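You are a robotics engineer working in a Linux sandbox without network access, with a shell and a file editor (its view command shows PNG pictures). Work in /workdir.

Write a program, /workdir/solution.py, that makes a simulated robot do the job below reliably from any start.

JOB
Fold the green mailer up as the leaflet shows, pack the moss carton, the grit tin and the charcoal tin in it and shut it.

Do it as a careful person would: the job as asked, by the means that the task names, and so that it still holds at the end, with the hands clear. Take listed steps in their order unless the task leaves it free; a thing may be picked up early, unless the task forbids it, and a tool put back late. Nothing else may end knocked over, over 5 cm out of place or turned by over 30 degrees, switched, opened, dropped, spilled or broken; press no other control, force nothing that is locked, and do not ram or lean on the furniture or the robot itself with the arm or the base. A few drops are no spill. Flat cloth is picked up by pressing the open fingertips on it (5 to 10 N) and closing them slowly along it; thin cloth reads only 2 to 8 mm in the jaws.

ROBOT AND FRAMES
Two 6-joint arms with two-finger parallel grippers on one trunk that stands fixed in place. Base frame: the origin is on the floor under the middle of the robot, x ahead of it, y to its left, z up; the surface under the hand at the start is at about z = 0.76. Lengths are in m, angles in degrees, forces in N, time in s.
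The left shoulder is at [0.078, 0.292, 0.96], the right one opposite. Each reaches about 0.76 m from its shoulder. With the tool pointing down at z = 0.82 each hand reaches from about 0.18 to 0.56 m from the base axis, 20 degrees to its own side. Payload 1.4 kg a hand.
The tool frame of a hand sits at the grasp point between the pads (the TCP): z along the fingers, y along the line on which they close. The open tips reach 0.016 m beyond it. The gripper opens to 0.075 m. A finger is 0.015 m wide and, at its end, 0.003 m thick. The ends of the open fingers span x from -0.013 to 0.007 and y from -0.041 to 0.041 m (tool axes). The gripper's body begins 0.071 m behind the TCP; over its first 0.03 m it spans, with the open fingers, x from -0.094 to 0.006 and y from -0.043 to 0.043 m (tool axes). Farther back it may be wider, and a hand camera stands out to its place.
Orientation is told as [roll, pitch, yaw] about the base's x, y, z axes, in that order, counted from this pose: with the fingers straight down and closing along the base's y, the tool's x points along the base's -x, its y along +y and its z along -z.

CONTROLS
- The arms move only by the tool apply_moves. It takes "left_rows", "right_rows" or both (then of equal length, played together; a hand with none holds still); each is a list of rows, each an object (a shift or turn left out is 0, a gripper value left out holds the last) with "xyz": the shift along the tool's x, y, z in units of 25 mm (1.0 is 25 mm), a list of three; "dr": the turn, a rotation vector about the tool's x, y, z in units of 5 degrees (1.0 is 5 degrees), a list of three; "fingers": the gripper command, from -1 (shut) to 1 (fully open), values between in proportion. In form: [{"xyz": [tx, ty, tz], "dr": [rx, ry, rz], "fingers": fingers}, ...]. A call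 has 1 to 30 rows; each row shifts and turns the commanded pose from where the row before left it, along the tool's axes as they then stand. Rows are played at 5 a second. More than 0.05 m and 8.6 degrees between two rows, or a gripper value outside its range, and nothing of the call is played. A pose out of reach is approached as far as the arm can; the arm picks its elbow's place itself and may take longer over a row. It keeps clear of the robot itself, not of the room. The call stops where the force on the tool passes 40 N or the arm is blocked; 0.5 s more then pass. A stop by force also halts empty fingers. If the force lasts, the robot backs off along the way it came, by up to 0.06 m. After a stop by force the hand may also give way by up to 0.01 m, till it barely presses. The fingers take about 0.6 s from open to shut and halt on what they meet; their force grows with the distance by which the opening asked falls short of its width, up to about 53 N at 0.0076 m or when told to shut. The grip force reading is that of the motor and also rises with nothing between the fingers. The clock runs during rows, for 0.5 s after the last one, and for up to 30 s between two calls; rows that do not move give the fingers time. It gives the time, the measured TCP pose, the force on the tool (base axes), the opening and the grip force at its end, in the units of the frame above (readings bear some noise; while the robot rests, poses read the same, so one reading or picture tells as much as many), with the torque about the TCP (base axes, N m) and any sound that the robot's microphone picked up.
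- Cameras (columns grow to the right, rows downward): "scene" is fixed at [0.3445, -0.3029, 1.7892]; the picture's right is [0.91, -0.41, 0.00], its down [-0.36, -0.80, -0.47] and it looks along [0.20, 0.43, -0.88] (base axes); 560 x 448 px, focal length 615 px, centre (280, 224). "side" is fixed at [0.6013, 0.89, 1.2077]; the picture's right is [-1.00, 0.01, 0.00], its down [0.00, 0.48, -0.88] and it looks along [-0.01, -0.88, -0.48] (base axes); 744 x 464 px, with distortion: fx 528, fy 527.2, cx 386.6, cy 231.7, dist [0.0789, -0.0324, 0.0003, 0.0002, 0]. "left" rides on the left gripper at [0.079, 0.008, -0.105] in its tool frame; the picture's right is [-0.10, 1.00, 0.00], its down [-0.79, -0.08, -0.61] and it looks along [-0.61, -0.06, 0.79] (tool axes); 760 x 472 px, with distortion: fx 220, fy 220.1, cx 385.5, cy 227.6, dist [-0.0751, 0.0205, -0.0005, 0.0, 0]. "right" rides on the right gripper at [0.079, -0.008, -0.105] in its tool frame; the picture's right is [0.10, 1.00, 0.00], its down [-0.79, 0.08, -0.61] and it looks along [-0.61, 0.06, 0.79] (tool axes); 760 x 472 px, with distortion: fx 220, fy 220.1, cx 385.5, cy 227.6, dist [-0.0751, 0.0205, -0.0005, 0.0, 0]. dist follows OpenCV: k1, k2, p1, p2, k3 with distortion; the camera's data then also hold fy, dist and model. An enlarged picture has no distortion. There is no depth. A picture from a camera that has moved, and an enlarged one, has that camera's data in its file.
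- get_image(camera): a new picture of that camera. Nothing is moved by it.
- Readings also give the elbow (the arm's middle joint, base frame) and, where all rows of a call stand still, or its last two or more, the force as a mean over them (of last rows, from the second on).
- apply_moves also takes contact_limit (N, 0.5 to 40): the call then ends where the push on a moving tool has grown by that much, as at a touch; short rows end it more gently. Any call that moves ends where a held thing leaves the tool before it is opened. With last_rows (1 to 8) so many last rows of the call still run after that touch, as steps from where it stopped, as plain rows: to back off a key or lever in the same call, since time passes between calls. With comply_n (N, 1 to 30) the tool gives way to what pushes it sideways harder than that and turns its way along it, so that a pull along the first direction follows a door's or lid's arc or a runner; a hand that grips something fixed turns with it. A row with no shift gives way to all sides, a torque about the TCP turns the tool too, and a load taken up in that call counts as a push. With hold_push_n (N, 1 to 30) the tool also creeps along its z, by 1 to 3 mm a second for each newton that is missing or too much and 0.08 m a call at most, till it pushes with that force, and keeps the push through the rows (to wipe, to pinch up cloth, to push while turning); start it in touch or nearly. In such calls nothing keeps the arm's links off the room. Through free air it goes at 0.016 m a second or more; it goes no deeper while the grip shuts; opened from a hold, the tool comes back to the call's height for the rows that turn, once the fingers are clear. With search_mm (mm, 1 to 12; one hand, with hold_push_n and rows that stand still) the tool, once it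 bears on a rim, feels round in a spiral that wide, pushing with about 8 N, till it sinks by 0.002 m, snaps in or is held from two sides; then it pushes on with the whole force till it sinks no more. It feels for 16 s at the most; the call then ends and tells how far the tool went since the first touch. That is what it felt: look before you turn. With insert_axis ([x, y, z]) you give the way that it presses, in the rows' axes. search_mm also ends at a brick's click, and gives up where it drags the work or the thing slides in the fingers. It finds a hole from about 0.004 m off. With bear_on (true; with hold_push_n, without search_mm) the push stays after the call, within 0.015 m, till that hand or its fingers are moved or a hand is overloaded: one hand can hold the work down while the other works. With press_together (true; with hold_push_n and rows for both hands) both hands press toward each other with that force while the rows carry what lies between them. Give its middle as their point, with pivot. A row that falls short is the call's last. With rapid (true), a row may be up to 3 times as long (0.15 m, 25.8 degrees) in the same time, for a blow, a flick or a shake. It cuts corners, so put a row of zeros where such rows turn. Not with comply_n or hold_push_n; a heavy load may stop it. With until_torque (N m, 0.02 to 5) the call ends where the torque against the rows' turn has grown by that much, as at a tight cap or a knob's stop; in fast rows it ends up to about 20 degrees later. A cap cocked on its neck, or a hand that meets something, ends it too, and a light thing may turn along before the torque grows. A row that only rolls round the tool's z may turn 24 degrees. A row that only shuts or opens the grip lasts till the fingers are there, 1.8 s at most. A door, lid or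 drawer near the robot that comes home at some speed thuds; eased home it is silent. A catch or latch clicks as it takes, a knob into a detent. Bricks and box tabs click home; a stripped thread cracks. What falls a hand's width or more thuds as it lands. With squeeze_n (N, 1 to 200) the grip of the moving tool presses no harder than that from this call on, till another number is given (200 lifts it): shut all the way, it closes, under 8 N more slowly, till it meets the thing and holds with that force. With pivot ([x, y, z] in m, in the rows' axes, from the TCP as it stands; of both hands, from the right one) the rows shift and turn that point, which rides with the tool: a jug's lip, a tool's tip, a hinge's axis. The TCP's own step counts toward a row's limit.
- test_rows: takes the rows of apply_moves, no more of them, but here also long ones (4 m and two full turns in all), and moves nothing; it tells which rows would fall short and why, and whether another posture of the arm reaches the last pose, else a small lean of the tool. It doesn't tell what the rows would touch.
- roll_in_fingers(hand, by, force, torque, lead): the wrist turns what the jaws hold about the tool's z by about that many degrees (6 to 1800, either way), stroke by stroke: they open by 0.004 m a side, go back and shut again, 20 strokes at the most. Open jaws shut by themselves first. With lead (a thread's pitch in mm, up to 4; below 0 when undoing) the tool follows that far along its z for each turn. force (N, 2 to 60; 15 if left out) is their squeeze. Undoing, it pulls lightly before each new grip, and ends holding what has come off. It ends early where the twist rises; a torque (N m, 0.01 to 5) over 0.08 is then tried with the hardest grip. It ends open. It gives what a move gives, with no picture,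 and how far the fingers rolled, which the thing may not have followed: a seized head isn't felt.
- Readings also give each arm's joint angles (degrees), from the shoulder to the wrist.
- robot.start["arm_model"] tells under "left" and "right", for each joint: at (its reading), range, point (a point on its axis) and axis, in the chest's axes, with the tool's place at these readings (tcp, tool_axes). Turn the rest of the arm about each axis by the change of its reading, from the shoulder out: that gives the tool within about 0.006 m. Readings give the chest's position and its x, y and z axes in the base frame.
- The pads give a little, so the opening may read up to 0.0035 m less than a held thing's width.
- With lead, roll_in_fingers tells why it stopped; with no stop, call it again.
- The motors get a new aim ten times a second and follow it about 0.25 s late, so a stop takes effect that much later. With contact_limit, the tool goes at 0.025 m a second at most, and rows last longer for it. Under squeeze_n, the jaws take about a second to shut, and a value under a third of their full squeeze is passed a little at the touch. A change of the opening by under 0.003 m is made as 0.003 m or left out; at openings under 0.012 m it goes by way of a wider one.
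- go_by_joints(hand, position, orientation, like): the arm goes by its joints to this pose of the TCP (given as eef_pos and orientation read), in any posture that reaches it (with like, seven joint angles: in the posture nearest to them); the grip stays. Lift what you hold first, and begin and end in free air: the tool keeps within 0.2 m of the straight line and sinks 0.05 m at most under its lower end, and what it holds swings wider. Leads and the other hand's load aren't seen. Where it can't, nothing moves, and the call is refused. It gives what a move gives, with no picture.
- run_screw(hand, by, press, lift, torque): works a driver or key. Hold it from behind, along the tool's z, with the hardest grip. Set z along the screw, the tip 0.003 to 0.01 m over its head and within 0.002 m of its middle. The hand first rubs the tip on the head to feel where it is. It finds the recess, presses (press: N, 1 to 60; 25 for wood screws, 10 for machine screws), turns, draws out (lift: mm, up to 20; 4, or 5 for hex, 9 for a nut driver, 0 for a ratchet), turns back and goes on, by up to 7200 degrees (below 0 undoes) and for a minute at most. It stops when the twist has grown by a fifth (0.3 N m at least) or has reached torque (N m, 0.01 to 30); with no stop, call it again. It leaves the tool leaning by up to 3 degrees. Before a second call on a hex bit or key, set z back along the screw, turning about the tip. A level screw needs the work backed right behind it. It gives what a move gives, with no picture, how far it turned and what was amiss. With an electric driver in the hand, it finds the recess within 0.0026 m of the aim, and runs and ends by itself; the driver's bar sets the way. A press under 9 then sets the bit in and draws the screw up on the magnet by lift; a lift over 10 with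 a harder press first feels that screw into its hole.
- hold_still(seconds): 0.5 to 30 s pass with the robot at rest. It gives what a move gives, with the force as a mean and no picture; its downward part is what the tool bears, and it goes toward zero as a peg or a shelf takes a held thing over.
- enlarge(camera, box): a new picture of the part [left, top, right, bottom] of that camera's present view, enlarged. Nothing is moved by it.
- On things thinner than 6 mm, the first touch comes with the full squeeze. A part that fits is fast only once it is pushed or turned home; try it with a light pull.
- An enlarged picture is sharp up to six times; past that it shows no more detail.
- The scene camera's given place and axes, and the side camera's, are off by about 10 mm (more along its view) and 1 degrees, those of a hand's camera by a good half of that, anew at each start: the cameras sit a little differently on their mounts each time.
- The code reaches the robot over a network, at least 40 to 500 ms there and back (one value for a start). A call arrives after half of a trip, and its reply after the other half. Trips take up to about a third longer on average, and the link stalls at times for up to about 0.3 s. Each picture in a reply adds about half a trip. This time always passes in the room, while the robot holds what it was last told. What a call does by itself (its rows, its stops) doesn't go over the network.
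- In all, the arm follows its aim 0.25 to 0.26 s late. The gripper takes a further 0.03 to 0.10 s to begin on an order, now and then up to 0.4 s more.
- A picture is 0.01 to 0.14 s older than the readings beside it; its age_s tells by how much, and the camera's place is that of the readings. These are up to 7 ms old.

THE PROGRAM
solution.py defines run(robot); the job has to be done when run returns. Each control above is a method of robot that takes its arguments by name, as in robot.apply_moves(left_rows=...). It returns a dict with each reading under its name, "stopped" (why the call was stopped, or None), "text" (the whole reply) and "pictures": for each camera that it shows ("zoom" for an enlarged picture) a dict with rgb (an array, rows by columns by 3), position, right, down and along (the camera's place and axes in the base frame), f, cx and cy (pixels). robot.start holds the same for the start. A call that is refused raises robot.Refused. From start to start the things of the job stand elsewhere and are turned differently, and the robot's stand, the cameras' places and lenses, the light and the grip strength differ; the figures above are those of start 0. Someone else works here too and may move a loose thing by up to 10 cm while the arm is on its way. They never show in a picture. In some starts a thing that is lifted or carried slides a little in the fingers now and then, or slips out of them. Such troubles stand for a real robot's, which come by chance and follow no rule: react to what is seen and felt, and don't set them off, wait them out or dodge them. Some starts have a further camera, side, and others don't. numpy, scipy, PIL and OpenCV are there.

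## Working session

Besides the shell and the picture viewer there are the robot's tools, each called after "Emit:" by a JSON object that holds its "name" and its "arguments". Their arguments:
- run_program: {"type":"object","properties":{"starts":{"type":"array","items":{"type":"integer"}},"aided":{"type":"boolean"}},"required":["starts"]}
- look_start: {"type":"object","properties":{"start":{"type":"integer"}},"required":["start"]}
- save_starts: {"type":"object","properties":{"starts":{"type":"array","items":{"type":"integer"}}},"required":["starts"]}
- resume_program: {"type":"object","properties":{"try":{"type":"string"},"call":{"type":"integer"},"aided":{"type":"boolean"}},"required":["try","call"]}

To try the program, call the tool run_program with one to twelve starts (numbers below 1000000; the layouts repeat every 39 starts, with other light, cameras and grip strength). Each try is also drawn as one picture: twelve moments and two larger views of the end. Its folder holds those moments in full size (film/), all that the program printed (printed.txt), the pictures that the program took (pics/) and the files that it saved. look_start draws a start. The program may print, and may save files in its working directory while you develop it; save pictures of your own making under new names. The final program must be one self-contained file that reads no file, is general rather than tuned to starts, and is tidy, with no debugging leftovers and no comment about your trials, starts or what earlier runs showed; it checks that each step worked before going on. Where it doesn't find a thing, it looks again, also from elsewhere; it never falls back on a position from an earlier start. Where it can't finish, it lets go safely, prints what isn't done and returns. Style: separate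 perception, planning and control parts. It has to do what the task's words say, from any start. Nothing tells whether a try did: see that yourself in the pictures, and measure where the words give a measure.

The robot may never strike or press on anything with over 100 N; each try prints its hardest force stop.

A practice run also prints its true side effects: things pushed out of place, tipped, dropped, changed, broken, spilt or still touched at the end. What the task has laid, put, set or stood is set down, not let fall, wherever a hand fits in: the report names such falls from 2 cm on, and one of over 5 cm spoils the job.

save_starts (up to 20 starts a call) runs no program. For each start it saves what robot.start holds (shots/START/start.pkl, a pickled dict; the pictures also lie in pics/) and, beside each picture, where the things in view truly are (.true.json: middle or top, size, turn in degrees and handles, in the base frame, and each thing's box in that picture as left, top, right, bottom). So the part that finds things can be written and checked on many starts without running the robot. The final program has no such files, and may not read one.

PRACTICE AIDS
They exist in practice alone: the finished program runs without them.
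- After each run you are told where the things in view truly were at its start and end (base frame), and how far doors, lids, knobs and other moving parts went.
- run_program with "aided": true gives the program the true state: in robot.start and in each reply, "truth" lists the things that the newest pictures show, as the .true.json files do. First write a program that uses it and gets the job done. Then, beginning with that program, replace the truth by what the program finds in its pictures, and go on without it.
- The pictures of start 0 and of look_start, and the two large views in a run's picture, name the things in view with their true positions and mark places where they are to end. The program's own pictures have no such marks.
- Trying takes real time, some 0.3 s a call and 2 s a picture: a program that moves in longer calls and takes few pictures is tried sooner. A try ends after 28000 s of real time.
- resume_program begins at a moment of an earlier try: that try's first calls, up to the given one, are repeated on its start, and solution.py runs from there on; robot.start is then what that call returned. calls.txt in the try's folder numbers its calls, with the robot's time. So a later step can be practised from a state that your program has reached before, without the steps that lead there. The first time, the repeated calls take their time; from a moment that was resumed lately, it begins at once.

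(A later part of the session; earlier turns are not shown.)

```bash
cd /workdir; ls; cp -r src src_065 2>/dev/null; wc -l src/*.py; cat src/e_job.py
```

```text
__pycache__
a.png
a_.py
b.png
dev.py
ed.py
f1.txt
f2.txt
fake.py
fall
fall.txt
layouts.pkl
lg
lk.py
load.py
mk
mont.py
o1.txt
o2.txt
o3.txt
o4.txt
old
old2
ov.py
pics
pk.py
pr
rt.py
runs
shots
sm
solution.py
src
src_059
src_064
start0
t1.py
t2.py
t4.py
t5.py
t6.py
tg.py
v
vw.py
   355 src/a_geo.py
   317 src/b_per.py
   199 src/b_per2.py
   124 src/b_per3.py
   749 src/c_plan.py
   199 src/d_ctl.py
   277 src/d_work.py
   485 src/e_job.py
  2705 total


# ======================================================================================
# The job
# ======================================================================================

Step = collections.namedtuple('Step', 'goal measure wanted needed action')


class Job(Worker):
    """The leaflet's steps, each with the measure that tells whether it has been done."""

    TRIES = 6

    def __init__(self, robot):
        super().__init__(robot)
        self.surveyed = self.goods_known = False
        self.station, self.variant, self.furthest = None, 0, 0

    def steps(self):
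        do = functools.partial

        def fold(goal, name, wanted, needed, action):
            return Step(goal, lambda: self.mailer.angles[name], wanted, needed, action)

        def side(hand):
            return [fold(f'raise the {hand} side wall', f'{hand} outer', 25, 15, do(self.raise_side, hand)),
                    Step(f'lock the {hand} inner wall', lambda: hand in self.latched, 1, 1, do(self.roll_over, hand))]

        return [
            Step('find the mailer and the goods', lambda: self.surveyed, 1, 1, self.take_stock),
            fold('raise the front wall', 'front', 62, 54, self.raise_front),
            Step('set the mailer where both hands reach it', self.at_station, 1, 1, self.set_out),
            fold('lift the lid', 'back', 15, 10, self.lift_back),
            fold('raise the back wall', 'back', 55, 43, self.swing_back),
            fold('stand the front wall upright', 'front', 81, 62, self.overbend),
            *(fold(f'turn the {name} in', name, 78, 45, do(self.turn_ear, name))
              for name in (f'{hand} {end} ear' for hand in SIDE for end in ('back', 'front'))),
            *side('right'), *side('left'),
            Step('find the goods', lambda: self.goods_known, 1, 1, self.check_goods),
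            *(Step(f'pack the {name}', do(self.stowed, name), 2, 1, do(self.pack, name)) for name in GOODS),
            fold('bend the tuck flap', 'tuck', 40, 25, self.bend_tuck),
            *(fold(f'bend the {hand} wing', f'{hand} wing', 79, 68, do(self.curl_wing, hand)) for hand in ('right', 'left')),
            fold('shut the lid', 'lid', 87, 84, self.shut)]

    def work(self):
        """Always do the first step that is not done; one that is nearly done is tried twice at most."""
        steps, tries = self.steps(), collections.Counter()
        while True:
            due = [index for index, step in enumerate(steps) if step.measure() < (
                step.wanted if index >= self.furthest and tries[index] < 2 else step.needed)]
            if not due:
                return
            index, self.furthest = due[0], max(self.furthest, due[0])
            if tries[index] >= self.TRIES:
                raise Trouble(f'could not {steps[index].goal}')
            tries[index] += self.attempt(steps[index])

    def attempt(self, step):
        """Do a step, and tidy up if it goes wrong. Returns for how much of a try that counts."""
        try:
            step.action()
            return 1
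        except Trouble as trouble:
            print(f'While trying to {step.goal}: {trouble}.')
            if isinstance(trouble, NoWay) and self.station is not None:
                self.station, self.variant = None, self.variant + 1
            self.goods_known &= len(self.room.contents) == len(GOODS) and 'pack' not in step.goal
            with contextlib.suppress(Trouble):
                self.recover() if self.surveyed else self.withdraw()
            return 0.4 if isinstance(trouble, Moved) else 1

    def undone(self):
        return [step.goal for step in self.steps() if step.measure() < step.needed]

    # The blank

    def take_stock(self):
        if not self.hands.cameras:
            self.survey()
        self.look()
        self.find_goods()
        self.surveyed = True

    def lay_out(self):
        """Slide the blank to where a finger gets at its front edge."""
        shift = self.room.prying_place(self.mailer)
        goal = self.mailer.pose[:3, 3] + shift
        for _ in range(3):
            if norm(shift) < 0.012:
                break
            self.perform(first_of(lambda hand: self.options(hand, [drag_ways(self.mailer, shift)], ANY_POSTURE), SIDE)[0])
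            shift = goal - self.mailer.pose[:3, 3]
        self.release()

    def floor_holds(self, hand, later, spots, force):
        variants = [press_ways(self.mailer, (u, SIDE[hand] * v), force, later) for u, v in spots]
        return self.options(hand, variants, ANY_POSTURE, alone=True)

    def edge_options(self, hand, build, pitches, alone=False):
        return self.finger_options(hand, lambda finger: [build(self.mailer, SIDE[hand] * v, finger) for v in (28, 50)],
                                   pitches, around(0, 20, 5), alone)

    def lever(self, hands):
        """Bend the flat front wall up so far that a finger gets under it."""
        stroke = first_of(lambda peak, hand: self.edge_options(
            hand, functools.partial(lever_ways, peak=peak), either(2.5)), (32, 27), hands)[0]
        self.approach(stroke)
        self.hands.follow(stroke.part(0, 4))
        self.hands.grip(stroke.hand, 0, 7, squeeze_n=12)
        if self.hands.width(stroke.hand) < 0.055:
            raise Trouble('the finger has slid over the edge of the front wall')
        self.hands.follow(stroke.part(4, 10), rest=4, squeeze_n=8)
        self.hands.follow(stroke.part(10), squeeze_n=200)
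        self.mailer = stroke.ways[-1].mailer
        self.look('front')

    def wedge_team(self, force, hand):
        works = self.edge_options(hand, wedge_ways, around(22, 3, 3), alone=True)
        spots = itertools.product((12, 24), (0, 20, 45))
        return self.planner.team(self.floor_holds(OTHER[hand], [self.mailer.folded({'front': 135})], spots, force), works)

    def raise_front(self):
        self.release()
        if self.mailer.angles['front'] < 15:
            self.lay_out()
        hands = ['left', 'right'][::1 if yaw_of(self.mailer.pose) < 25 else -1]
        for _ in range(2):
            if self.mailer.angles['front'] < 5:
                self.lever(hands)
        if self.mailer.angles['front'] < 4:
            raise Trouble('the front wall has sprung back flat')
        self.release()
        hold, work = first_of(self.wedge_team, (22, 17, 13, 10), hands)
        self.press_on('floor', hold)
        self.look()
        self.perform(work.moved(self.mailer.pose @ inverse(work.ways[0].mailer.pose)), 'front')

    def wall_grips(self, hand, angles=(), moves=(), spots=(30, 55), slant=25):
        """Strokes that grip the front wall, turn it to angles, and make moves with the mailer."""
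        variants = [front_grip_ways(self.mailer, SIDE[hand] * v, angles) for v in spots]
        return self.options(hand, [carrying(ways, moves) for ways in variants],
                            postures(self.mailer.pose, either(0), around(-SIDE[hand] * slant, 30, 5), either(-90, 90)))

    def at_station(self):
        return self.station is not None and (self.hold is not None or self.mailer.distance(self.station) < 0.06)

    def set_out(self):
        """Take the mailer by its front wall and slide it to a good place."""
        self.release()
        station = self.room.work_place(self.mailer, 0 if self.latched else 12, self.variant)
        for _ in range(2):
            if self.mailer.distance(station) > 0.015:
                moves = slide(self.mailer.pose, station)
                self.grip('carry', first_of(lambda hand: self.wall_grips(hand, moves=moves), ('right', 'left'))[0], len(moves))
                self.let_go()
                self.look()
        self.station = station

    # Back wall, front wall and ears

    def lid_postures(self):
        return postures(self.mailer.pose, around(15, 30), around(-54, 12, 4), around(0, 30))

    def lift_back(self):
        """Tip the blank so that the left hand gets astride the lid, then lift the lid against a held floor."""
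        self.release()
        flat, roll = self.mailer.level, rolled(self.mailer, 'left', 11, 130)
        slip = [lid_way(flat, 0, out=out).but(mailer=flat.moved(roll @ flat.pose)) for out in (42, -4)]
        works = self.options('left', [slip + lift_ways(flat)], self.lid_postures(), alone=True)
        spots = ((20, 20), (20, 45), (-10, 20), (20, 65), (-10, 65), (-25, 65))
        press, work = self.planner.team(self.floor_holds('right', [flat.folded({'back': 84})], spots, 15), works)
        self.grip('front', self.planner.team(self.wall_grips('right', moves=[roll]), [work.part(0, 2)])[0])
        self.approach(work)
        self.tilt(roll)
        self.hands.follow(work.part(0, 2))
        self.tilt()
        self.let_go()
        self.mailer = flat
        self.go('right', press.poses[0], 0)
        self.hands.follow(press.part(1, 4))
        self.hold = Hold('floor', press, press.ways[3])
        self.look()
        self.worked.update(['back', 'lid'])
        self.hands.run(work.along(*lift_ways(flat.moved(self.mailer.pose))))
        self.mailer = self.mailer.folded({'back': 30})
        self.look('back')

    def side_holds(self):
        """Strokes that press the right side wall on the table, clear of the front and back walls as they swing."""
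        later = [self.mailer.folded({name: angle}) for name, angle in (
            ('back', 100), ('back', 135), ('front', 110), ('front', 140), ('front', 165))]
        variants = [press_ways(self.mailer, (u, -v), 16, later, 0.06) for u in (-15, 5) for v in (150, 180)]
        return self.options('right', variants, postures(
            self.mailer.pose, around(10, 30, 15), around(30, 20), around(0, 90, 30)), alone=True)

    def hold_side(self):
        if not self.holds('side', 'right'):
            if self.hold is not None:
                self.let_go() if self.holds('floor', 'right') else self.release()
            self.press_on('side', self.side_holds()[0])
            self.look()

    def swing_back(self):
        self.hold_side()
        work = first_of(lambda peak: self.options('left', [swing_ways(self.mailer, peak)], self.lid_postures()), (134, 128, 122))[0]
        self.perform(work, 'back')

    def overbend(self):
        self.hold_side()
        variants = [fold_ways(self.mailer, 'front', (-110, v), 162, sag=0.012, dwell=12) for v in (25, -25)]
        self.perform(self.options('left', variants, ANY_POSTURE)[0], 'front', 'left front ear', 'right front ear')

    def hold_upright(self, hand):
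        """Grip the front wall, hold it upright and press the mailer on the table by it."""
        if not self.holds('upright', hand):
            self.release()
            moves = [rolled(self.mailer, 'right', 13, 110)] if hand == 'left' else []
            self.grip('upright', self.wall_grips(hand, (90,), moves, (45, 30), 32)[0], 1)
            self.bear_down()
            self.look()

    def turn_ear(self, name):
        hand = name.split()[0]
        self.hold_upright(OTHER[hand])
        choices = postures(self.mailer.pose, around(18, 30, 6), around(-SIDE[hand] * 32, 18, 6), around(SIDE[hand] * 65, 48, 12))
        work = first_of(lambda peak: self.options(hand, [ear_ways(self.mailer, name, peak)], choices), (158, 150, 142))[0]
        self.perform(work, name, *['back'] * ('back' in name))

    # Side walls

    def hold_right_wall(self):
        """Grip the finished right wall, and slide the mailer by it to where the left hand has room."""
        if not self.holds('wall', 'right'):
            self.release()
            station = self.room.work_place(self.mailer, 0, self.variant)
            moves = slide(self.mailer.pose, station)
            moves.append(moves[-1] @ rolled(self.mailer, 'left', 13, 95))
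            variants = [side_grip_ways(self.mailer, 'right', u) for u in (0, -10, 10, 20)]
            grips = self.options('right', [carrying(ways, moves) for ways in variants],
                                 postures(self.mailer.pose, around(45, 15, 5), either(0), either(0)))
            self.grip('wall', grips[0], len(moves) - 1)
            self.station = station
            self.look()

    def raise_side(self, hand):
        """Tip the mailer so that a hand gets under its side, and swing the outer wall up."""
        if hand == 'right':
            self.hold_upright('left')
            self.turn_front(84)
        else:
            self.hold_right_wall()
        roll = rolled(self.mailer, hand, 13, 110 if hand == 'right' else 95)
        lifted = self.mailer.moved(roll @ self.mailer.pose)
        work = self.options(hand, [heave_ways(self.mailer, lifted, hand, u) for u in (0, -10, 10)], postures(
            self.mailer.pose, around(10, 30), around(-SIDE[hand] * 50, 10, 5), around(0, 30, 15)))[0]
        self.approach(work)
        self.tilt(roll)
        self.hands.follow(work.part(0, 2))
        self.tilt()
        self.bear_down()
        self.worked.update(side_parts(hand))
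        self.hands.follow(work.part(2))
        self.mailer = self.mailer.folded({f'{hand} outer': 40})
        if hand == 'right':
            self.turn_front(90)
            self.bear_down()
        self.look(f'{hand} outer', f'{hand} top')

    def hold_back_ear(self):
        """Stand the back wall upright by its left ear, so that the right inner wall passes the ears."""
        choices = postures(self.mailer.pose, around(40, 15, 5), either(0), either(0))
        self.grip('ear', self.options('left', [ear_grip_ways(self.mailer, 'left')], choices)[0], 2)
        self.bear_down(8)

    def roll_over(self, hand):
        if hand == 'left':
            self.hold_right_wall()
            self.bear_down()
        elif self.mailer.angles['right top'] + self.mailer.angles['right inner'] < 90:
            self.hold_upright('left')
        else:
            self.release()
            self.hold_back_ear()
            self.look()
        ears = {f'{hand} {end} ear': 90 for end in ('front', 'back')}
        work = self.options(hand, [roll_over_ways(self.mailer.folded(ears), hand)],
                            postures(self.mailer.pose, either(44), either(0), either(0)))[0]
        self.approach(work)
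        self.hands.follow(work.part(0, 8))
        self.mailer = self.mailer.folded(ears | {f'{hand} outer': 88, f'{hand} top': 65, f'{hand} inner': 35})
        if self.holds('upright', 'left'):
            self.let_go()
            self.look()
            self.hold_back_ear()
        self.look()
        work = work.along(*roll_over_ways(self.mailer, hand))
        self.hands.follow(work.part(8, -1))
        clicks = self.latch(work.part(-1))
        self.hands.follow(work.along(above(work.ways[-1], 0.07, opening=0.03, speed=0.08)))
        if clicks:
            self.latched.add(hand)
            self.mailer = self.mailer.folded(dict.fromkeys(side_parts(hand), 90) | {'front': 89, 'back': 90})
            self.release()
        else:
            raise Trouble('the tabs have not clicked into their slots')

    def latch(self, pinch):
        """Pinch a rolled wall and press on it with the palm till both tabs click. Returns the clicks heard."""
        hands, hand, way, before = self.hands, pinch.hand, pinch.ways[0], self.hands.clicks
        hands.follow(pinch, rest=4)
        if hands.width(hand) > 0.0115:
            deep = above(way, -0.007, swing=turn(self.mailer.along(Y), 14))
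            hands.follow(pinch.along(way.but(opening=0.04), deep.but(opening=0.04), deep), rest=4)
        low = way.but(place=carry(pinch.poses[0], PALM) + 0.001 * Z, point=PALM, speed=0.06)
        loose = low.but(opening=0.0125)
        for squeeze, force in ((6, 20), (4, 23), (9, 24), (6, 24)):
            if not 0.007 < hands.width(hand) < 0.0115:
                break
            hands.follow(pinch.along(low.but(push=-6 * Z, speed=0.04), low.but(push=-force * Z)), rest=4, squeeze_n=squeeze)
            if hands.clicks < before + 2:
                hands.follow(pinch.along(loose.but(push=-force * Z), loose.but(push=-25 * Z)), rest=4)
            hands.follow(pinch.along(loose.but(speed=0.12)), rest=0, squeeze_n=200)
            if hands.clicks >= before + 2:
                break
            hands.follow(pinch.along(low), rest=4)
        hands.follow(pinch.along(low.but(opening=0.016), way.but(opening=0.03)))
        return hands.clicks - before

    # Packing

    def check_goods(self):
        self.release()
        self.find_goods()
        self.goods_known = True

    def stowed(self, name):
        """2 if a good is in its berth, 1 if it is elsewhere in the mailer, else 0."""
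        return 1 + in_berth(name, self.room.contents[name]) if name in self.room.contents else 0

    def grasps(self, hand, variants):
        """The best stroke for each tilt of the tool against a good."""
        other = self.hands.balls(OTHER[hand])
        strokes = ranked([stroke for ways in variants for stroke in self.planner.strokes(hand, ways, GRASPS, other)])
        return {stroke.rotation.tobytes(): stroke for stroke in strokes[::-1]}

    def picks(self, hand, name, pose, build=pick_ways):
        return self.grasps(hand, [build(self.mailer, name, pose @ frame(turn(Z, spin)))
                                  for spin in range(0, 360, 20 if name in ROUND else 180)])

    def plan_packing(self, hand, name):
        """Strokes that pick a good up and stow it, or else set it down where it can be picked up so."""
        headings = -SIDE[hand] * np.arange(25, 56, 5) if name in ROUND else [0]
        stows = self.grasps(hand, [stow_ways(self.mailer, name, heading) for heading in headings])
        picks = first_of(lambda roll: self.picks(hand, name, self.room.poses(self.mailer)[name],
                                                 functools.partial(pick_ways, roll=roll)), (0, 7, -7, 14, -14))
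        with contextlib.suppress(NoWay):
            return *matching(picks, stows), True
        for spot in itertools.islice(self.room.free_spots(name, self.mailer), 40):
            with contextlib.suppress(NoWay):
                matching(self.picks(hand, name, spot), stows)
                return *matching(picks, self.picks(hand, name, spot, set_down_ways)), False
        raise NoWay(f'the {name} is out of reach')

    def pack(self, name):
        self.release()
        pick, put, stowing = first_of(lambda hand: self.plan_packing(hand, name), ('right', 'left'))
        pick = self.pick_up(name, pick)
        try:
            self.hands.follow(pick.part(2).but(opening=0))
            self.put_down(name, put, stowing)
        except Trouble:
            if self.hands.laden and self.hands.width(pick.hand) > 0.03:
                self.put_down(name, pick.along(*put_ways(*[pick.ways[1].but(opening=GOODS[name][1])] * 2, 0.05)), False)
            raise
        finally:
            self.hands.laden = False
        self.check_goods()

    def pick_up(self, name, pick):
        """Look at a good from just above it and grip it. Returns the stroke as it was corrected."""
        hand, planned = pick.hand, self.room.poses(self.mailer)[name]
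        self.go(hand, pick.poses[0], pick.ways[0].opening, rest=2)
        pose, sureness = locate_good([self.hands.view(hand)], name, planned, self.room, self.mailer)
        shift = (pose - planned)[:3, 3]
        if sureness < 0.15 or norm(shift) > 0.016 or abs(wrap(yaw_of(pose) - yaw_of(planned), 180)) > 15:
            raise Moved(f'the {name} has been moved')
        pick = pick.moved(frame(place=shift))
        self.hands.follow(pick.part(0, 2))
        self.hands.grip(hand, 0, 7, squeeze_n=20)
        if abs(self.hands.width(hand) - GOODS[name][1]) > 0.008:
            raise Trouble(f'the fingers have missed the {name}')
        self.hands.laden = True
        self.room.note(name, None, self.mailer)
        return pick

    def put_down(self, name, put, stowing):
        hand = put.hand
        for _ in range(3):
            self.go(hand, put.poses[0], 0, load=0.03)
            planned = self.mailer.pose
            if stowing:
                self.look()
                put = put.moved(self.mailer.pose @ inverse(planned))
            if self.mailer.distance(planned) < 0.009:
                break
        if self.hands.width(hand) < 0.03:
            raise Trouble(f'the {name} has slipped out of the fingers')
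        self.hands.follow(put.part(0, 3).but(opening=0))
        self.hands.follow(put.part(3, 5).but(opening=0))
        self.hands.laden = False
        self.hands.grip(hand, put.ways[5].opening, 3, squeeze_n=200)
        self.room.note(name, frame(put.ways[4].swing, put.ways[4].place - GRASP_HEIGHT), self.mailer)
        self.hands.follow(put.part(6))

    # Closing

    def hold_rim(self, hand, works):
        """Press the mailer down by its front wall, clear of the other hand's work; returns the best stroke for that."""
        if self.holds('rim', hand):
            with contextlib.suppress(NoWay):
                return works()[0]
        self.release()
        grips = self.wall_grips(hand, spots=(20, 10, 30, 42), slant=35)
        self.grip('rim', self.planner.team(grips, works(alone=True))[0])
        self.bear_down()
        self.look()
        return works()[0]

    def tuck_options(self, alone=False):
        variants = [twist_ways(self.mailer, v, give, peak)
                    for give, peak in ((18, 110), (22, 108), (22, 102)) for v in (-40, -10)]
        choices = postures(self.mailer.pose, either(0), around(30, 30, 5), either(-90, 90))
        return self.options('right', variants, choices, alone)

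    def wing_options(self, hand, alone=False):
        return self.finger_options(hand, lambda finger: [curl_ways(self.mailer, hand, finger, 160)],
                                   around(0, 10), around(-SIDE[hand] * 68, 16, 4), alone)

    def bend_tuck(self):
        work = self.hold_rim('left', self.tuck_options)
        self.approach(work)
        self.hands.follow(work.part(0, 2))
        self.hands.grip('right', 0)
        if self.hands.width('right') < 0.0008:
            raise Trouble('the fingers have missed the tuck flap')
        self.worked.update(['tuck', 'lid'])
        self.hands.follow(work.part(2, 9), rest=6)
        self.hands.follow(work.part(9, 11))
        self.hands.grip('right', work.ways[-1].opening, 3)
        self.hands.follow(work.part(12))
        self.mailer = work.ways[-1].mailer
        self.look('lid', 'tuck')

    def curl_wing(self, hand):
        work = self.hold_rim(OTHER[hand], functools.partial(self.wing_options, hand))
        self.approach(work)
        self.worked.add(f'{hand} wing')
        self.hands.follow(work.part(0, 6))
        self.hands.follow(work.part(6, 10), rest=8)
        self.hands.follow(work.part(10))
        self.mailer = work.ways[-1].mailer
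        self.look(f'{hand} wing')

    def shut(self):
        self.release()
        work = first_of(lambda hand: self.finger_options(
            hand, lambda finger: [shut_ways(self.mailer, finger, SIDE[hand] * v) for v in (10, 35)],
            either(0), around(-SIDE[hand] * 20, 20, 5)), ('right', 'left'))[0]
        self.approach(work)
        for index in range(len(work.ways)):
            self.hands.follow(work.part(index, index + 1), rest=1 if index < len(work.ways) - 3 else 3)
        self.mailer = work.ways[-1].mailer
        self.withdraw()
        self.look('lid', 'tuck')


def run(robot):
    job = Job(robot)
    try:
        job.work()
    except Trouble as trouble:
        print(f'Giving up: {trouble}. Not done: {"; ".join(job.undone())}.')
    with contextlib.suppress(Trouble):
        job.release()
```

```bash
cd /workdir; cat src/d_ctl.py src/d_work.py | head -c 29500
```

```text
# ======================================================================================
# Control
# ======================================================================================

class Bump(Trouble):
    """A move was stopped before its end."""


class Hands:
    """Moves the two hands through true poses with given pushes, and takes the pictures."""

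    def __init__(self, robot):
        self.robot, self.reading = robot, robot.start
        self.arms = {hand: Arm(hand) for hand in SIDE}
        self.aim = {hand: self.read_pose(hand) for hand in SIDE}
        self.opening = {hand: self.reading[f'{hand}_opening'] for hand in SIDE}
        self.push = {hand: np.zeros(3) for hand in SIDE}
        self.adrift = set(SIDE)  # the hands whose commanded pose is only roughly known
        self.cameras = {}
        self.clicks = 0
        self.laden = False

    def read_pose(self, hand):
        roll, pitch, yaw = self.reading[f'{hand}_orientation']
        return frame(turn(Z, yaw) @ turn(Y, pitch) @ turn(X, roll) @ Arm.DOWN,
                     self.reading[f'{hand}_eef_pos'])

    def joints(self, hand):
        return self.arms[hand].true_joints(self.read_pose(hand), -self.push[hand])

    def pose(self, hand):
        return self.arms[hand].true_pose(self.read_pose(hand), -self.push[hand])

    def tip(self, hand, point=TIP):
        return carry(self.pose(hand), point)

    def force(self, hand, point=TIP):
        arm = self.arms[hand]
        return arm.exerted(arm.solve(self.aim[hand]), arm.solve(self.read_pose(hand)), point)

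    def astray(self, hand):
        """Whether a free hand rests further from its aim than friction explains."""
        step = difference(self.aim[hand], self.read_pose(hand))
        return norm(step[:3]) > 0.006 or norm(step[3:]) > 1.5

    def width(self, hand):
        return self.reading[f'{hand}_opening']

    def balls(self, hand):
        return self.arms[hand].balls(self.joints(hand), self.width(hand))

    def view(self, camera, box=None):
        """A new picture, with the camera's pose as far as it has been measured."""
        if box is None:
            picture = self.robot.get_image(camera=camera)['pictures'][camera]
        else:
            picture = self.robot.enlarge(camera=camera, box=box)['pictures']['zoom']
        view = View(picture)
        if camera in self.cameras:
            view.pose = self.cameras[camera]
        elif camera in SIDE and self.arms[camera].mount is not None:
            view.pose = self.pose(camera) @ self.arms[camera].mount
            view.doubt = np.r_[[0.002] * 3, [0.5] * 3]
        view.blockers = tuple(np.concatenate(part) for part in zip(*map(self.balls, SIDE)))
        return view

    def send(self, **arguments):
        """Make one call of rows; returns why it was stopped, if it was."""
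        try:
            self.reading = self.robot.apply_moves(**arguments)
        except self.robot.Refused as refusal:
            return f'refused: {refusal}'
        self.clicks += (self.reading.get('heard') or '').count('click')
        return self.reading['stopped'] or ''

    def play(self, steps, rest=2, **options):
        """Play each hand's list of (motors' aim, opening), one row for each, and let them rest."""
        rows = {}
        for hand, aims in steps.items():
            rows[hand] = []
            for aim, opening in aims:
                pose = self.arms[hand].forward(aim)
                step = difference(self.aim[hand], pose)
                rows[hand].append({'xyz': (step[:3] / 0.025).tolist(), 'dr': (step[3:] / 5).tolist(),
                                   'fingers': float(np.clip(2 * opening / WIDE - 1, -1, 1))})
                self.aim[hand], self.opening[hand] = pose, opening
        count = max(map(len, rows.values())) + rest
        for first in range(0, count, 30):
            reason = self.send(**options, **{f'{hand}_rows': (part + [{}] * count)[first:min(first + 30, count)]
                                             for hand, part in rows.items()})
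            if reason or 'approached as far as' in self.reading['text']:
                meant = {hand: [(self.arms[hand].solve(self.aim[hand]), self.opening[hand])] for hand in SIDE}
                for hand in SIDE if reason else rows:
                    self.aim[hand] = self.read_pose(hand)
                    self.adrift.add(hand)
                if 'left the tool' in reason and not self.laden:
                    row = re.search(r'row (\d+)', reason)
                    done = first + (max(int(row.group(1)), 1) if row else 30)
                    return self.resume(meant | steps, done, rest, **options)
                for hand in SIDE if reason else rows:
                    self.push[hand] = np.zeros(3)
                raise Bump(reason or 'a pose was out of reach')

    def anchor(self, hand, place):
        """Make a commanded pose certain again: go by the joints to a place close by, pointing down."""
        with contextlib.suppress(self.robot.Refused):
            self.reading = self.robot.go_by_joints(hand=hand, position=place.tolist(), orientation=[0, 0, 0],
                                                   like=list(self.reading[f'{hand}_joint angles']))
            if not self.reading['stopped']:
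                self.aim[hand] = frame(Arm.DOWN, place)
                self.adrift.discard(hand)

    def resume(self, steps, done, rest, **options):
        """Go on with steps that were cut short because card slid in the fingers."""
        left = {}
        for hand, aims in steps.items():
            (aim, opening), *later = aims[min(done, len(aims)) - 1:]
            start = self.arms[hand].solve(self.aim[hand])
            count = int(3 * self.rows_between(hand, start, aim)) + 1
            left[hand] = [(joints, opening) for joints in np.linspace(start, aim, count + 1)[1:]] + later
        self.play(left, rest, **options)

    def rows_between(self, hand, start, end):
        step = difference(*self.arms[hand].forward(np.array([start, end])))
        return max(norm(step[:3]) / 0.036, norm(step[3:]) / 7.5)

    def travel(self, hand, path, opening, rest=1):
        """Follow closely spaced joint angles through free air."""
        arm = self.arms[hand]
        aims = np.vstack([arm.solve(self.aim[hand]), arm.motor_aim(arm.base @ arm.forward(path[1:]))])
        times = np.cumsum([0] + [self.rows_between(hand, a, b) + 1e-6 for a, b in zip(aims, aims[1:])])
        count = int(times[-1] + 3)
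        speeds = np.minimum(1, 0.35 * np.minimum(np.arange(count) + 1, count - np.arange(count)))
        ticks = np.cumsum(speeds) / speeds.sum() * times[-1]
        self.push[hand] = np.zeros(3)
        self.play({hand: [(np.array([np.interp(t, times, column) for column in aims.T]), opening)
                          for t in ticks]}, rest)

    def follow(self, *strokes, rest=2, **options):
        """Run strokes of one hand or of both, waypoint by waypoint and in step."""
        steps = {stroke.hand: [] for stroke in strokes}
        last = {hand: (self.arms[hand].solve(self.aim[hand]), self.opening[hand]) for hand in steps}
        for index in range(len(strokes[0].ways)):
            goals, count = {}, 1
            for stroke in strokes:
                hand, way, arm = stroke.hand, stroke.ways[index], self.arms[stroke.hand]
                aim = arm.motor_aim(stroke.poses[index], way.push, way.point)
                if np.isnan(aim).any():
                    raise NoWay('a pose is out of reach')
                goals[hand], self.push[hand] = (aim, way.opening), way.push
                travel = norm(carry(arm.forward(aim) - arm.forward(last[hand][0]), TIP))
                count = max(count, self.rows_between(hand, last[hand][0], aim), 5 * travel / way.speed - 0.2)
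            for hand, goal in goals.items():
                steps[hand] += zip(*(np.linspace(a, b, int(np.ceil(count)) + 1)[1:]
                                     for a, b in zip(last[hand], goal)))
            last = goals
        self.play(steps, rest, **options)

    def reaches(self, stroke):
        arm = self.arms[stroke.hand]
        return all(arm.leeway(arm.motor_aim(pose, way.push, way.point)) > 1 for pose, way in zip(stroke.poses, stroke.ways))

    def run(self, stroke):
        """Follow a stroke; at waypoints that are checked, make up for what the tip falls short."""
        done, shift = 0, np.zeros(3)
        for index, way in enumerate(stroke.ways):
            for _ in range(way.checks):
                parts = [stroke.part(min(done, index), index + 1).moved(frame(place=share * shift)) for share in (1, 0.5, 0)]
                self.follow(next(filter(self.reaches, parts), parts[-1]))
                done = index + 1
                short = carry(stroke.poses[index], way.point) - self.tip(stroke.hand, way.point)
                if norm(short) < 0.003 or norm(self.force(stroke.hand, way.point) - way.push) > 7:
                    break
                shift = limited(shift + limited(short, 0.012), 0.028)
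            if way.dwell:
                self.reading = self.robot.hold_still(seconds=way.dwell)
            if way.checks > 1:
                shift = np.zeros(3)
        if done < len(stroke.ways):
            self.follow(stroke.part(done))

    def grip(self, hand, opening, rest=4, **options):
        self.play({hand: [(self.arms[hand].solve(self.aim[hand]), opening)]}, rest, **options)

    def ease(self, hand, pose):
        """Move slowly to a nearby pose with no push, or as far toward it as things allow."""
        with contextlib.suppress(Trouble):
            way = Way(carry(pose, TIP), None, self.opening[hand], speed=0.05)
            self.follow(Stroke(hand, [way], pose[:3, :3]), rest=1)

    def slacken(self, hand):
        """Take all load off a hand where it is, and loosen its grip."""
        if self.push[hand].any() or norm(self.force(hand)) > 6:
            self.ease(hand, self.pose(hand))
        width = self.width(hand)
        with contextlib.suppress(Trouble):
            self.grip(hand, min(width + 0.014, WIDE) if width > self.opening[hand] + 0.0008 else width, 2, squeeze_n=200)


PARK = {'left': frame(Arm.DOWN, [0.30, 0.37, 1.02]), 'right': frame(Arm.DOWN, [0.30, -0.35, 1.02])}
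LOOKOUTS = [(0.30, 0.35, 1.02), (0.40, 0.17, 1.02), (0.36, 0.47, 1.02), (0.30, 0.08, 1.04)]  # x, y to its own side, z
CREASE_RANGES = {'front': (0, 110), 'back': (0, 100), 'lid': (-10, 92), 'tuck': (0, 110)} | {
    f'{hand} {part}': span for hand in SIDE for part, span in (
        ('front ear', (-50, 110)), ('back ear', (-20, 110)), ('outer', (0, 90)), ('top', (0, 100)),
        ('inner', (0, 100)), ('wing', (0, 110)))}

Hold = collections.namedtuple('Hold', 'kind stroke way')


class Worker:
    """Keeps track of how things stand, and takes the hands to their work and away from it."""

    def __init__(self, robot):
        self.hands = Hands(robot)
        self.arms = self.hands.arms
        start = {name: View(picture) for name, picture in robot.start['pictures'].items()}
        self.seats = {hand: inverse(self.hands.read_pose(hand)) @ start[hand].pose for hand in SIDE}
        self.scene, self.views = start['scene'], []
        self.planner = Planner(self.arms, Room(*find_table(self.scene)))
        self.mailer = Mailer(on_table(5, 0, 0))
        self.hold = None
        self.worked, self.latched = set(), set()

    @property
    def room(self):
        return self.planner.room

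    # Looking

    def survey(self):
        """Find the blank, and measure the arms and cameras against it."""
        for hand in SIDE:
            self.park(hand)
        blank = self.find_blank()
        sightings, mounts = [], {}
        for hand in SIDE:
            views = []
            for pose in self.planner.survey_poses(hand, blank, self.seats[hand], self.hands.balls(OTHER[hand])):
                self.go(hand, pose, WIDE, rest=2)
                views.append(self.hands.view(hand))
                camera, information, fit = camera_from_blank(views[-1], blank, [0.02] * 3 + [3] * 3)
                if fit > 0.5:
                    sightings.append((hand, self.hands.read_pose(hand), camera, information))
            mounts[hand] = mount_from_fingers(views[:3], self.seats[hand])
            self.park(hand)
            before, self.scene = self.scene, self.hands.view('scene')
            if blank_shift(before, self.scene, blank) > 0.003:
                raise Moved('the blank has been moved')
            if sum(sighting[0] == hand for sighting in sightings) < 4:
                raise Trouble(f'the {hand} camera does not see the blank')
        self.mailer = calibrate(self.arms, sightings, mounts, self.seats, blank)
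        self.scene.pose = self.hands.cameras['scene'] = camera_from_blank(
            self.scene, self.mailer, [0.015] * 3 + [1.5] * 3, (14, 8, 5, 3, 2))[0]
        self.planner.room = Room(*find_table(self.scene))

    def find_blank(self):
        for _ in self.lookouts(SIDE):
            self.scene = self.hands.view('scene')
            blank, share = find_blank([self.scene])
            if share > 0.5:
                return blank
        raise Trouble('the flat mailer is not to be seen')

    def lookouts(self, hands):
        """Take hands to one place after another, from which they see and at which they hide other things."""
        for index, place in enumerate(LOOKOUTS):
            for hand in hands:
                if index == 0:
                    self.park(hand)
                elif index < 3 or hand == 'right':
                    self.go(hand, frame(Arm.DOWN, np.multiply(place, [1, SIDE[hand], 1])), rest=2)
            yield

    def close_up(self, place, half=110):
        """An enlarged picture from the scene camera."""
        reach, size = np.array([half, 0.8 * half]), np.array(self.scene.rgb.shape[1::-1])
        middle = np.clip(self.scene.pixels(place), reach, size - reach).round()
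        return self.hands.view('scene', np.r_[middle - reach, middle + reach].astype(int).tolist())

    def spreads(self, guess):
        """By how much each crease that is still free may be off its angle in a guessed state."""
        fixed = [name for hand in self.latched for name in side_parts(hand)] + ['floor'] * (guess.angles['floor'] == 0)
        spreads = {name: 4 if name in ('floor', 'back', 'lid') else 6 if name in self.worked else 2.5
                   for name in PANELS if name not in fixed}
        return spreads | ({'front': 2, 'back': 2} if self.latched else {})

    def guesses(self, expected, changed):
        """The expected state, and others that it may be mistaken for: tipped back on the lid, or bent higher up."""
        level = expected.level
        tips = (12, 24) if self.hold is None and 'back' in self.worked and level.angles['back'] < 40 else ()
        tops = [name for name in changed if name.endswith('top') and level.angles[name] < 25]
        return [level, *(level.folded({'floor': tip, 'back': tip}) for tip in tips),
                *(level.folded({name: 55}) for name in tops)]

    def look(self, *changed):
        """Fit the mailer's state to new pictures; the named creases may be at any angle."""
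        self.worked.update(changed)

        def fit(guess, names):
            spreads = self.spreads(guess)
            return sight_mailer(self.views, guess, spreads, {
                name: span for name, span in CREASE_RANGES.items() if name in names and spreads.get(name, 0) > 2})

        def sight(expected, names):
            return max((fit(guess, names) for guess in self.guesses(expected, names)), key=lambda result: result.score)

        self.views = [self.close_up(self.mailer.at(40, 0, 60)), *map(self.hands.view, SIDE)]
        sighting = sight(self.mailer, changed)
        if sighting.agreement < 0.55:
            moved = self.mailer if self.hold else relocated(self.hands.view('scene'), self.mailer, 2, 60)
            self.views[0] = self.close_up(moved.at(40, 0, 60))
            sighting = max(sighting, sight(moved, self.worked), key=lambda result: result.agreement)
        if sighting.agreement < 0.35:
            raise Trouble('the mailer is not seen as it should be')
        self.mailer = sighting.mailer
        return sighting.agreement

    def find_goods(self):
        """Find the goods and their tray; goods that are known to be in the mailer may stay unseen."""
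        room, views, found = self.room, [], {}
        for _ in self.lookouts(['right']):
            views += [self.hands.view('scene'), self.hands.view('right'), *self.views[:2]]
            for name, rough in find_goods(views, room, self.mailer).items():
                pose, sureness = locate_good(views, name, rough, room, self.mailer)
                if sureness > 0.3:
                    found[name] = pose
            unseen = [name for name in GOODS if name not in found and name not in room.contents]
            tray = find_tray(found)
            if not unseen and (tray is not None or room.tray is not None):
                break
        for name, pose in found.items():
            room.note(name, pose, self.mailer)
        room.tray = room.tray if tray is None else tray
        if unseen:
            raise Trouble(f'the {unseen[0]} is not to be seen')

    # Choosing

    def options(self, hand, variants, choices, alone=False):
        """The strokes for variants of waypoints, best first; unless alone, clear of the other arm as it stands."""
        other = None if alone else self.hands.balls(OTHER[hand])
        strokes = [stroke for rank, ways in enumerate(variants)
                   for stroke in self.planner.strokes(hand, ways, (choices[0], choices[1] + 0.5 * rank), other)]
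        return ranked(strokes)

    def finger_options(self, hand, build, pitches, rolls, alone=False):
        """The strokes that one finger leads, with the fingers one behind the other and either in front."""
        other = None if alone else self.hands.balls(OTHER[hand])
        return ranked([stroke for finger in (-1, 1) for ways in build(finger) for stroke in self.planner.strokes(
            hand, ways, postures(self.mailer.pose, pitches, rolls, either(90 * finger)), other)])

    # Moving

    def go(self, hand, pose, opening=None, rest=1, load=0.):
        """Take a hand to a pose through free air."""
        opening = self.hands.opening[hand] if opening is None else opening
        start, goal = self.hands.joints(hand), self.arms[hand].joints_at(pose)
        other = self.hands.balls(OTHER[hand])
        if not sphere_gaps(*self.arms[hand].balls(goal, opening), *other) > Planner.APART / 2:
            raise NoWay(f'the {hand} hand cannot get there')
        for width in (opening, self.hands.opening[hand]):
            path = self.planner.path(hand, start, goal, width, self.mailer, other, load)
            if path is not None:
                return self.hands.travel(hand, path, width, rest)
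        raise NoWay(f'the {hand} hand finds no free way')

    def parked(self, hand):
        return norm(self.hands.tip(hand) - carry(PARK[hand], TIP)) < 0.045

    def park(self, hand):
        if not self.parked(hand):
            self.go(hand, PARK[hand], rest=2)
        if hand in self.hands.adrift or self.hands.astray(hand):
            self.hands.anchor(hand, PARK[hand][:3, 3])

    def approach(self, stroke):
        """Go to the start of a stroke, and make sure that a loose mailer is still where it was."""
        self.go(stroke.hand, stroke.poses[0], stroke.ways[0].opening)
        if self.hold is None:
            planned = self.mailer
            self.look()
            if self.mailer.distance(planned.pose) > 0.009:
                raise Moved('the mailer has been moved')
            self.mailer = planned

    def perform(self, stroke, *changed):
        self.approach(stroke)
        self.worked.update(changed)
        self.hands.run(stroke)
        self.mailer = stroke.ways[-1].mailer
        self.look(*changed)

    # Holding

    def holds(self, kind, hand):
        return self.hold is not None and (self.hold.kind, self.hold.stroke.hand) == (kind, hand)

    def press_on(self, kind, stroke):
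        self.approach(stroke)
        self.hands.follow(stroke.part(1, 4))
        self.hold = Hold(kind, stroke, stroke.ways[3])
        self.mailer = self.mailer.level

    def grip(self, kind, stroke, moves=0):
        """Take hold of a wall, and make the stroke's first moves with it."""
        self.approach(stroke)
        self.hands.follow(stroke.part(0, 2))
        self.hands.grip(stroke.hand, 0)
        if not 0.0008 < self.hands.width(stroke.hand) < 0.0135:
            raise Trouble(f'the {stroke.hand} hand has not got hold of the wall')
        self.hands.run(stroke.part(2, 3 + moves))
        self.hold = Hold(kind, stroke, stroke.ways[2 + moves])
        self.mailer = self.hold.way.mailer

    def tilt(self, move=np.eye(4)):
        """Move the gripped mailer away from where it stands, or back there."""
        self.hands.follow(self.hold.stroke.along(carried(self.hold.way, move).but(speed=0.04)))

    def bear_down(self, force=12):
        self.hands.follow(self.hold.stroke.along(self.hold.way.but(push=-force * Z, speed=0.04)))

    def turn_front(self, angle):
        """Turn the front wall in the hand that grips it."""
        way = self.hold.way
        move = hinge(way.mailer.at(-56.5, 0, 1.5), way.mailer.along(Y), angle - way.mailer.angles['front'])
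        self.hold = self.hold._replace(way=carried(way, move).but(mailer=way.mailer.folded({'front': angle})))
        self.mailer = self.mailer.folded({'front': angle})
        self.tilt()

    def let_go(self):
        """Take the load off, open the fingers, and leave the way the hand came."""
        _, stroke, way = self.hold
        first, second = stroke.ways[:2]
        loose = Way(way.place, way.mailer, first.opening, facing=way.facing, swing=way.swing)
        if self.hands.push[stroke.hand].any():
            self.hands.follow(stroke.along(loose.but(opening=way.opening, speed=0.05)), rest=1)
        if loose.opening != way.opening:
            self.hands.grip(stroke.hand, loose.opening, 3)
        self.hold = None
        back = way.swing @ first.swing.T @ (first.place - second.place)
        self.hands.follow(stroke.along(loose.but(place=way.place + back, facing=0 * Z)), rest=0)

    def release(self):
        """Take both hands away from the mailer, the one that holds it last, and look at it."""
        if self.hold is not None:
            self.park(OTHER[self.hold.stroke.hand])
            self.let_go()
        if not all(map(self.parked, SIDE)):
            self.withdraw()
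            self.look()

    def withdraw(self):
        """Park both hands; a hand that finds no way first draws back a little."""
        for attempt, hand in itertools.product(range(5), SIDE):
            try:
                self.park(hand)
            except Trouble:
                if attempt:
                    pose = self.hands.pose(hand)
                    self.hands.ease(hand, frame(place=0.04 * unit(Z - pose[:3, 2])) @ pose)

    def recover(self):
        """After a mishap: let go of everything, take both hands away, and see how things stand."""
        self.hold = None
        for hand in SIDE:
            self.hands.slacken(hand)
        with contextlib.suppress(Trouble):
            self.look(*self.worked)
        self.withdraw()
        for _ in self.lookouts(SIDE):
            with contextlib.suppress(Trouble):
                self.look(*self.worked)
                return self.withdraw()
        raise Trouble('the mailer is not to be seen')
```

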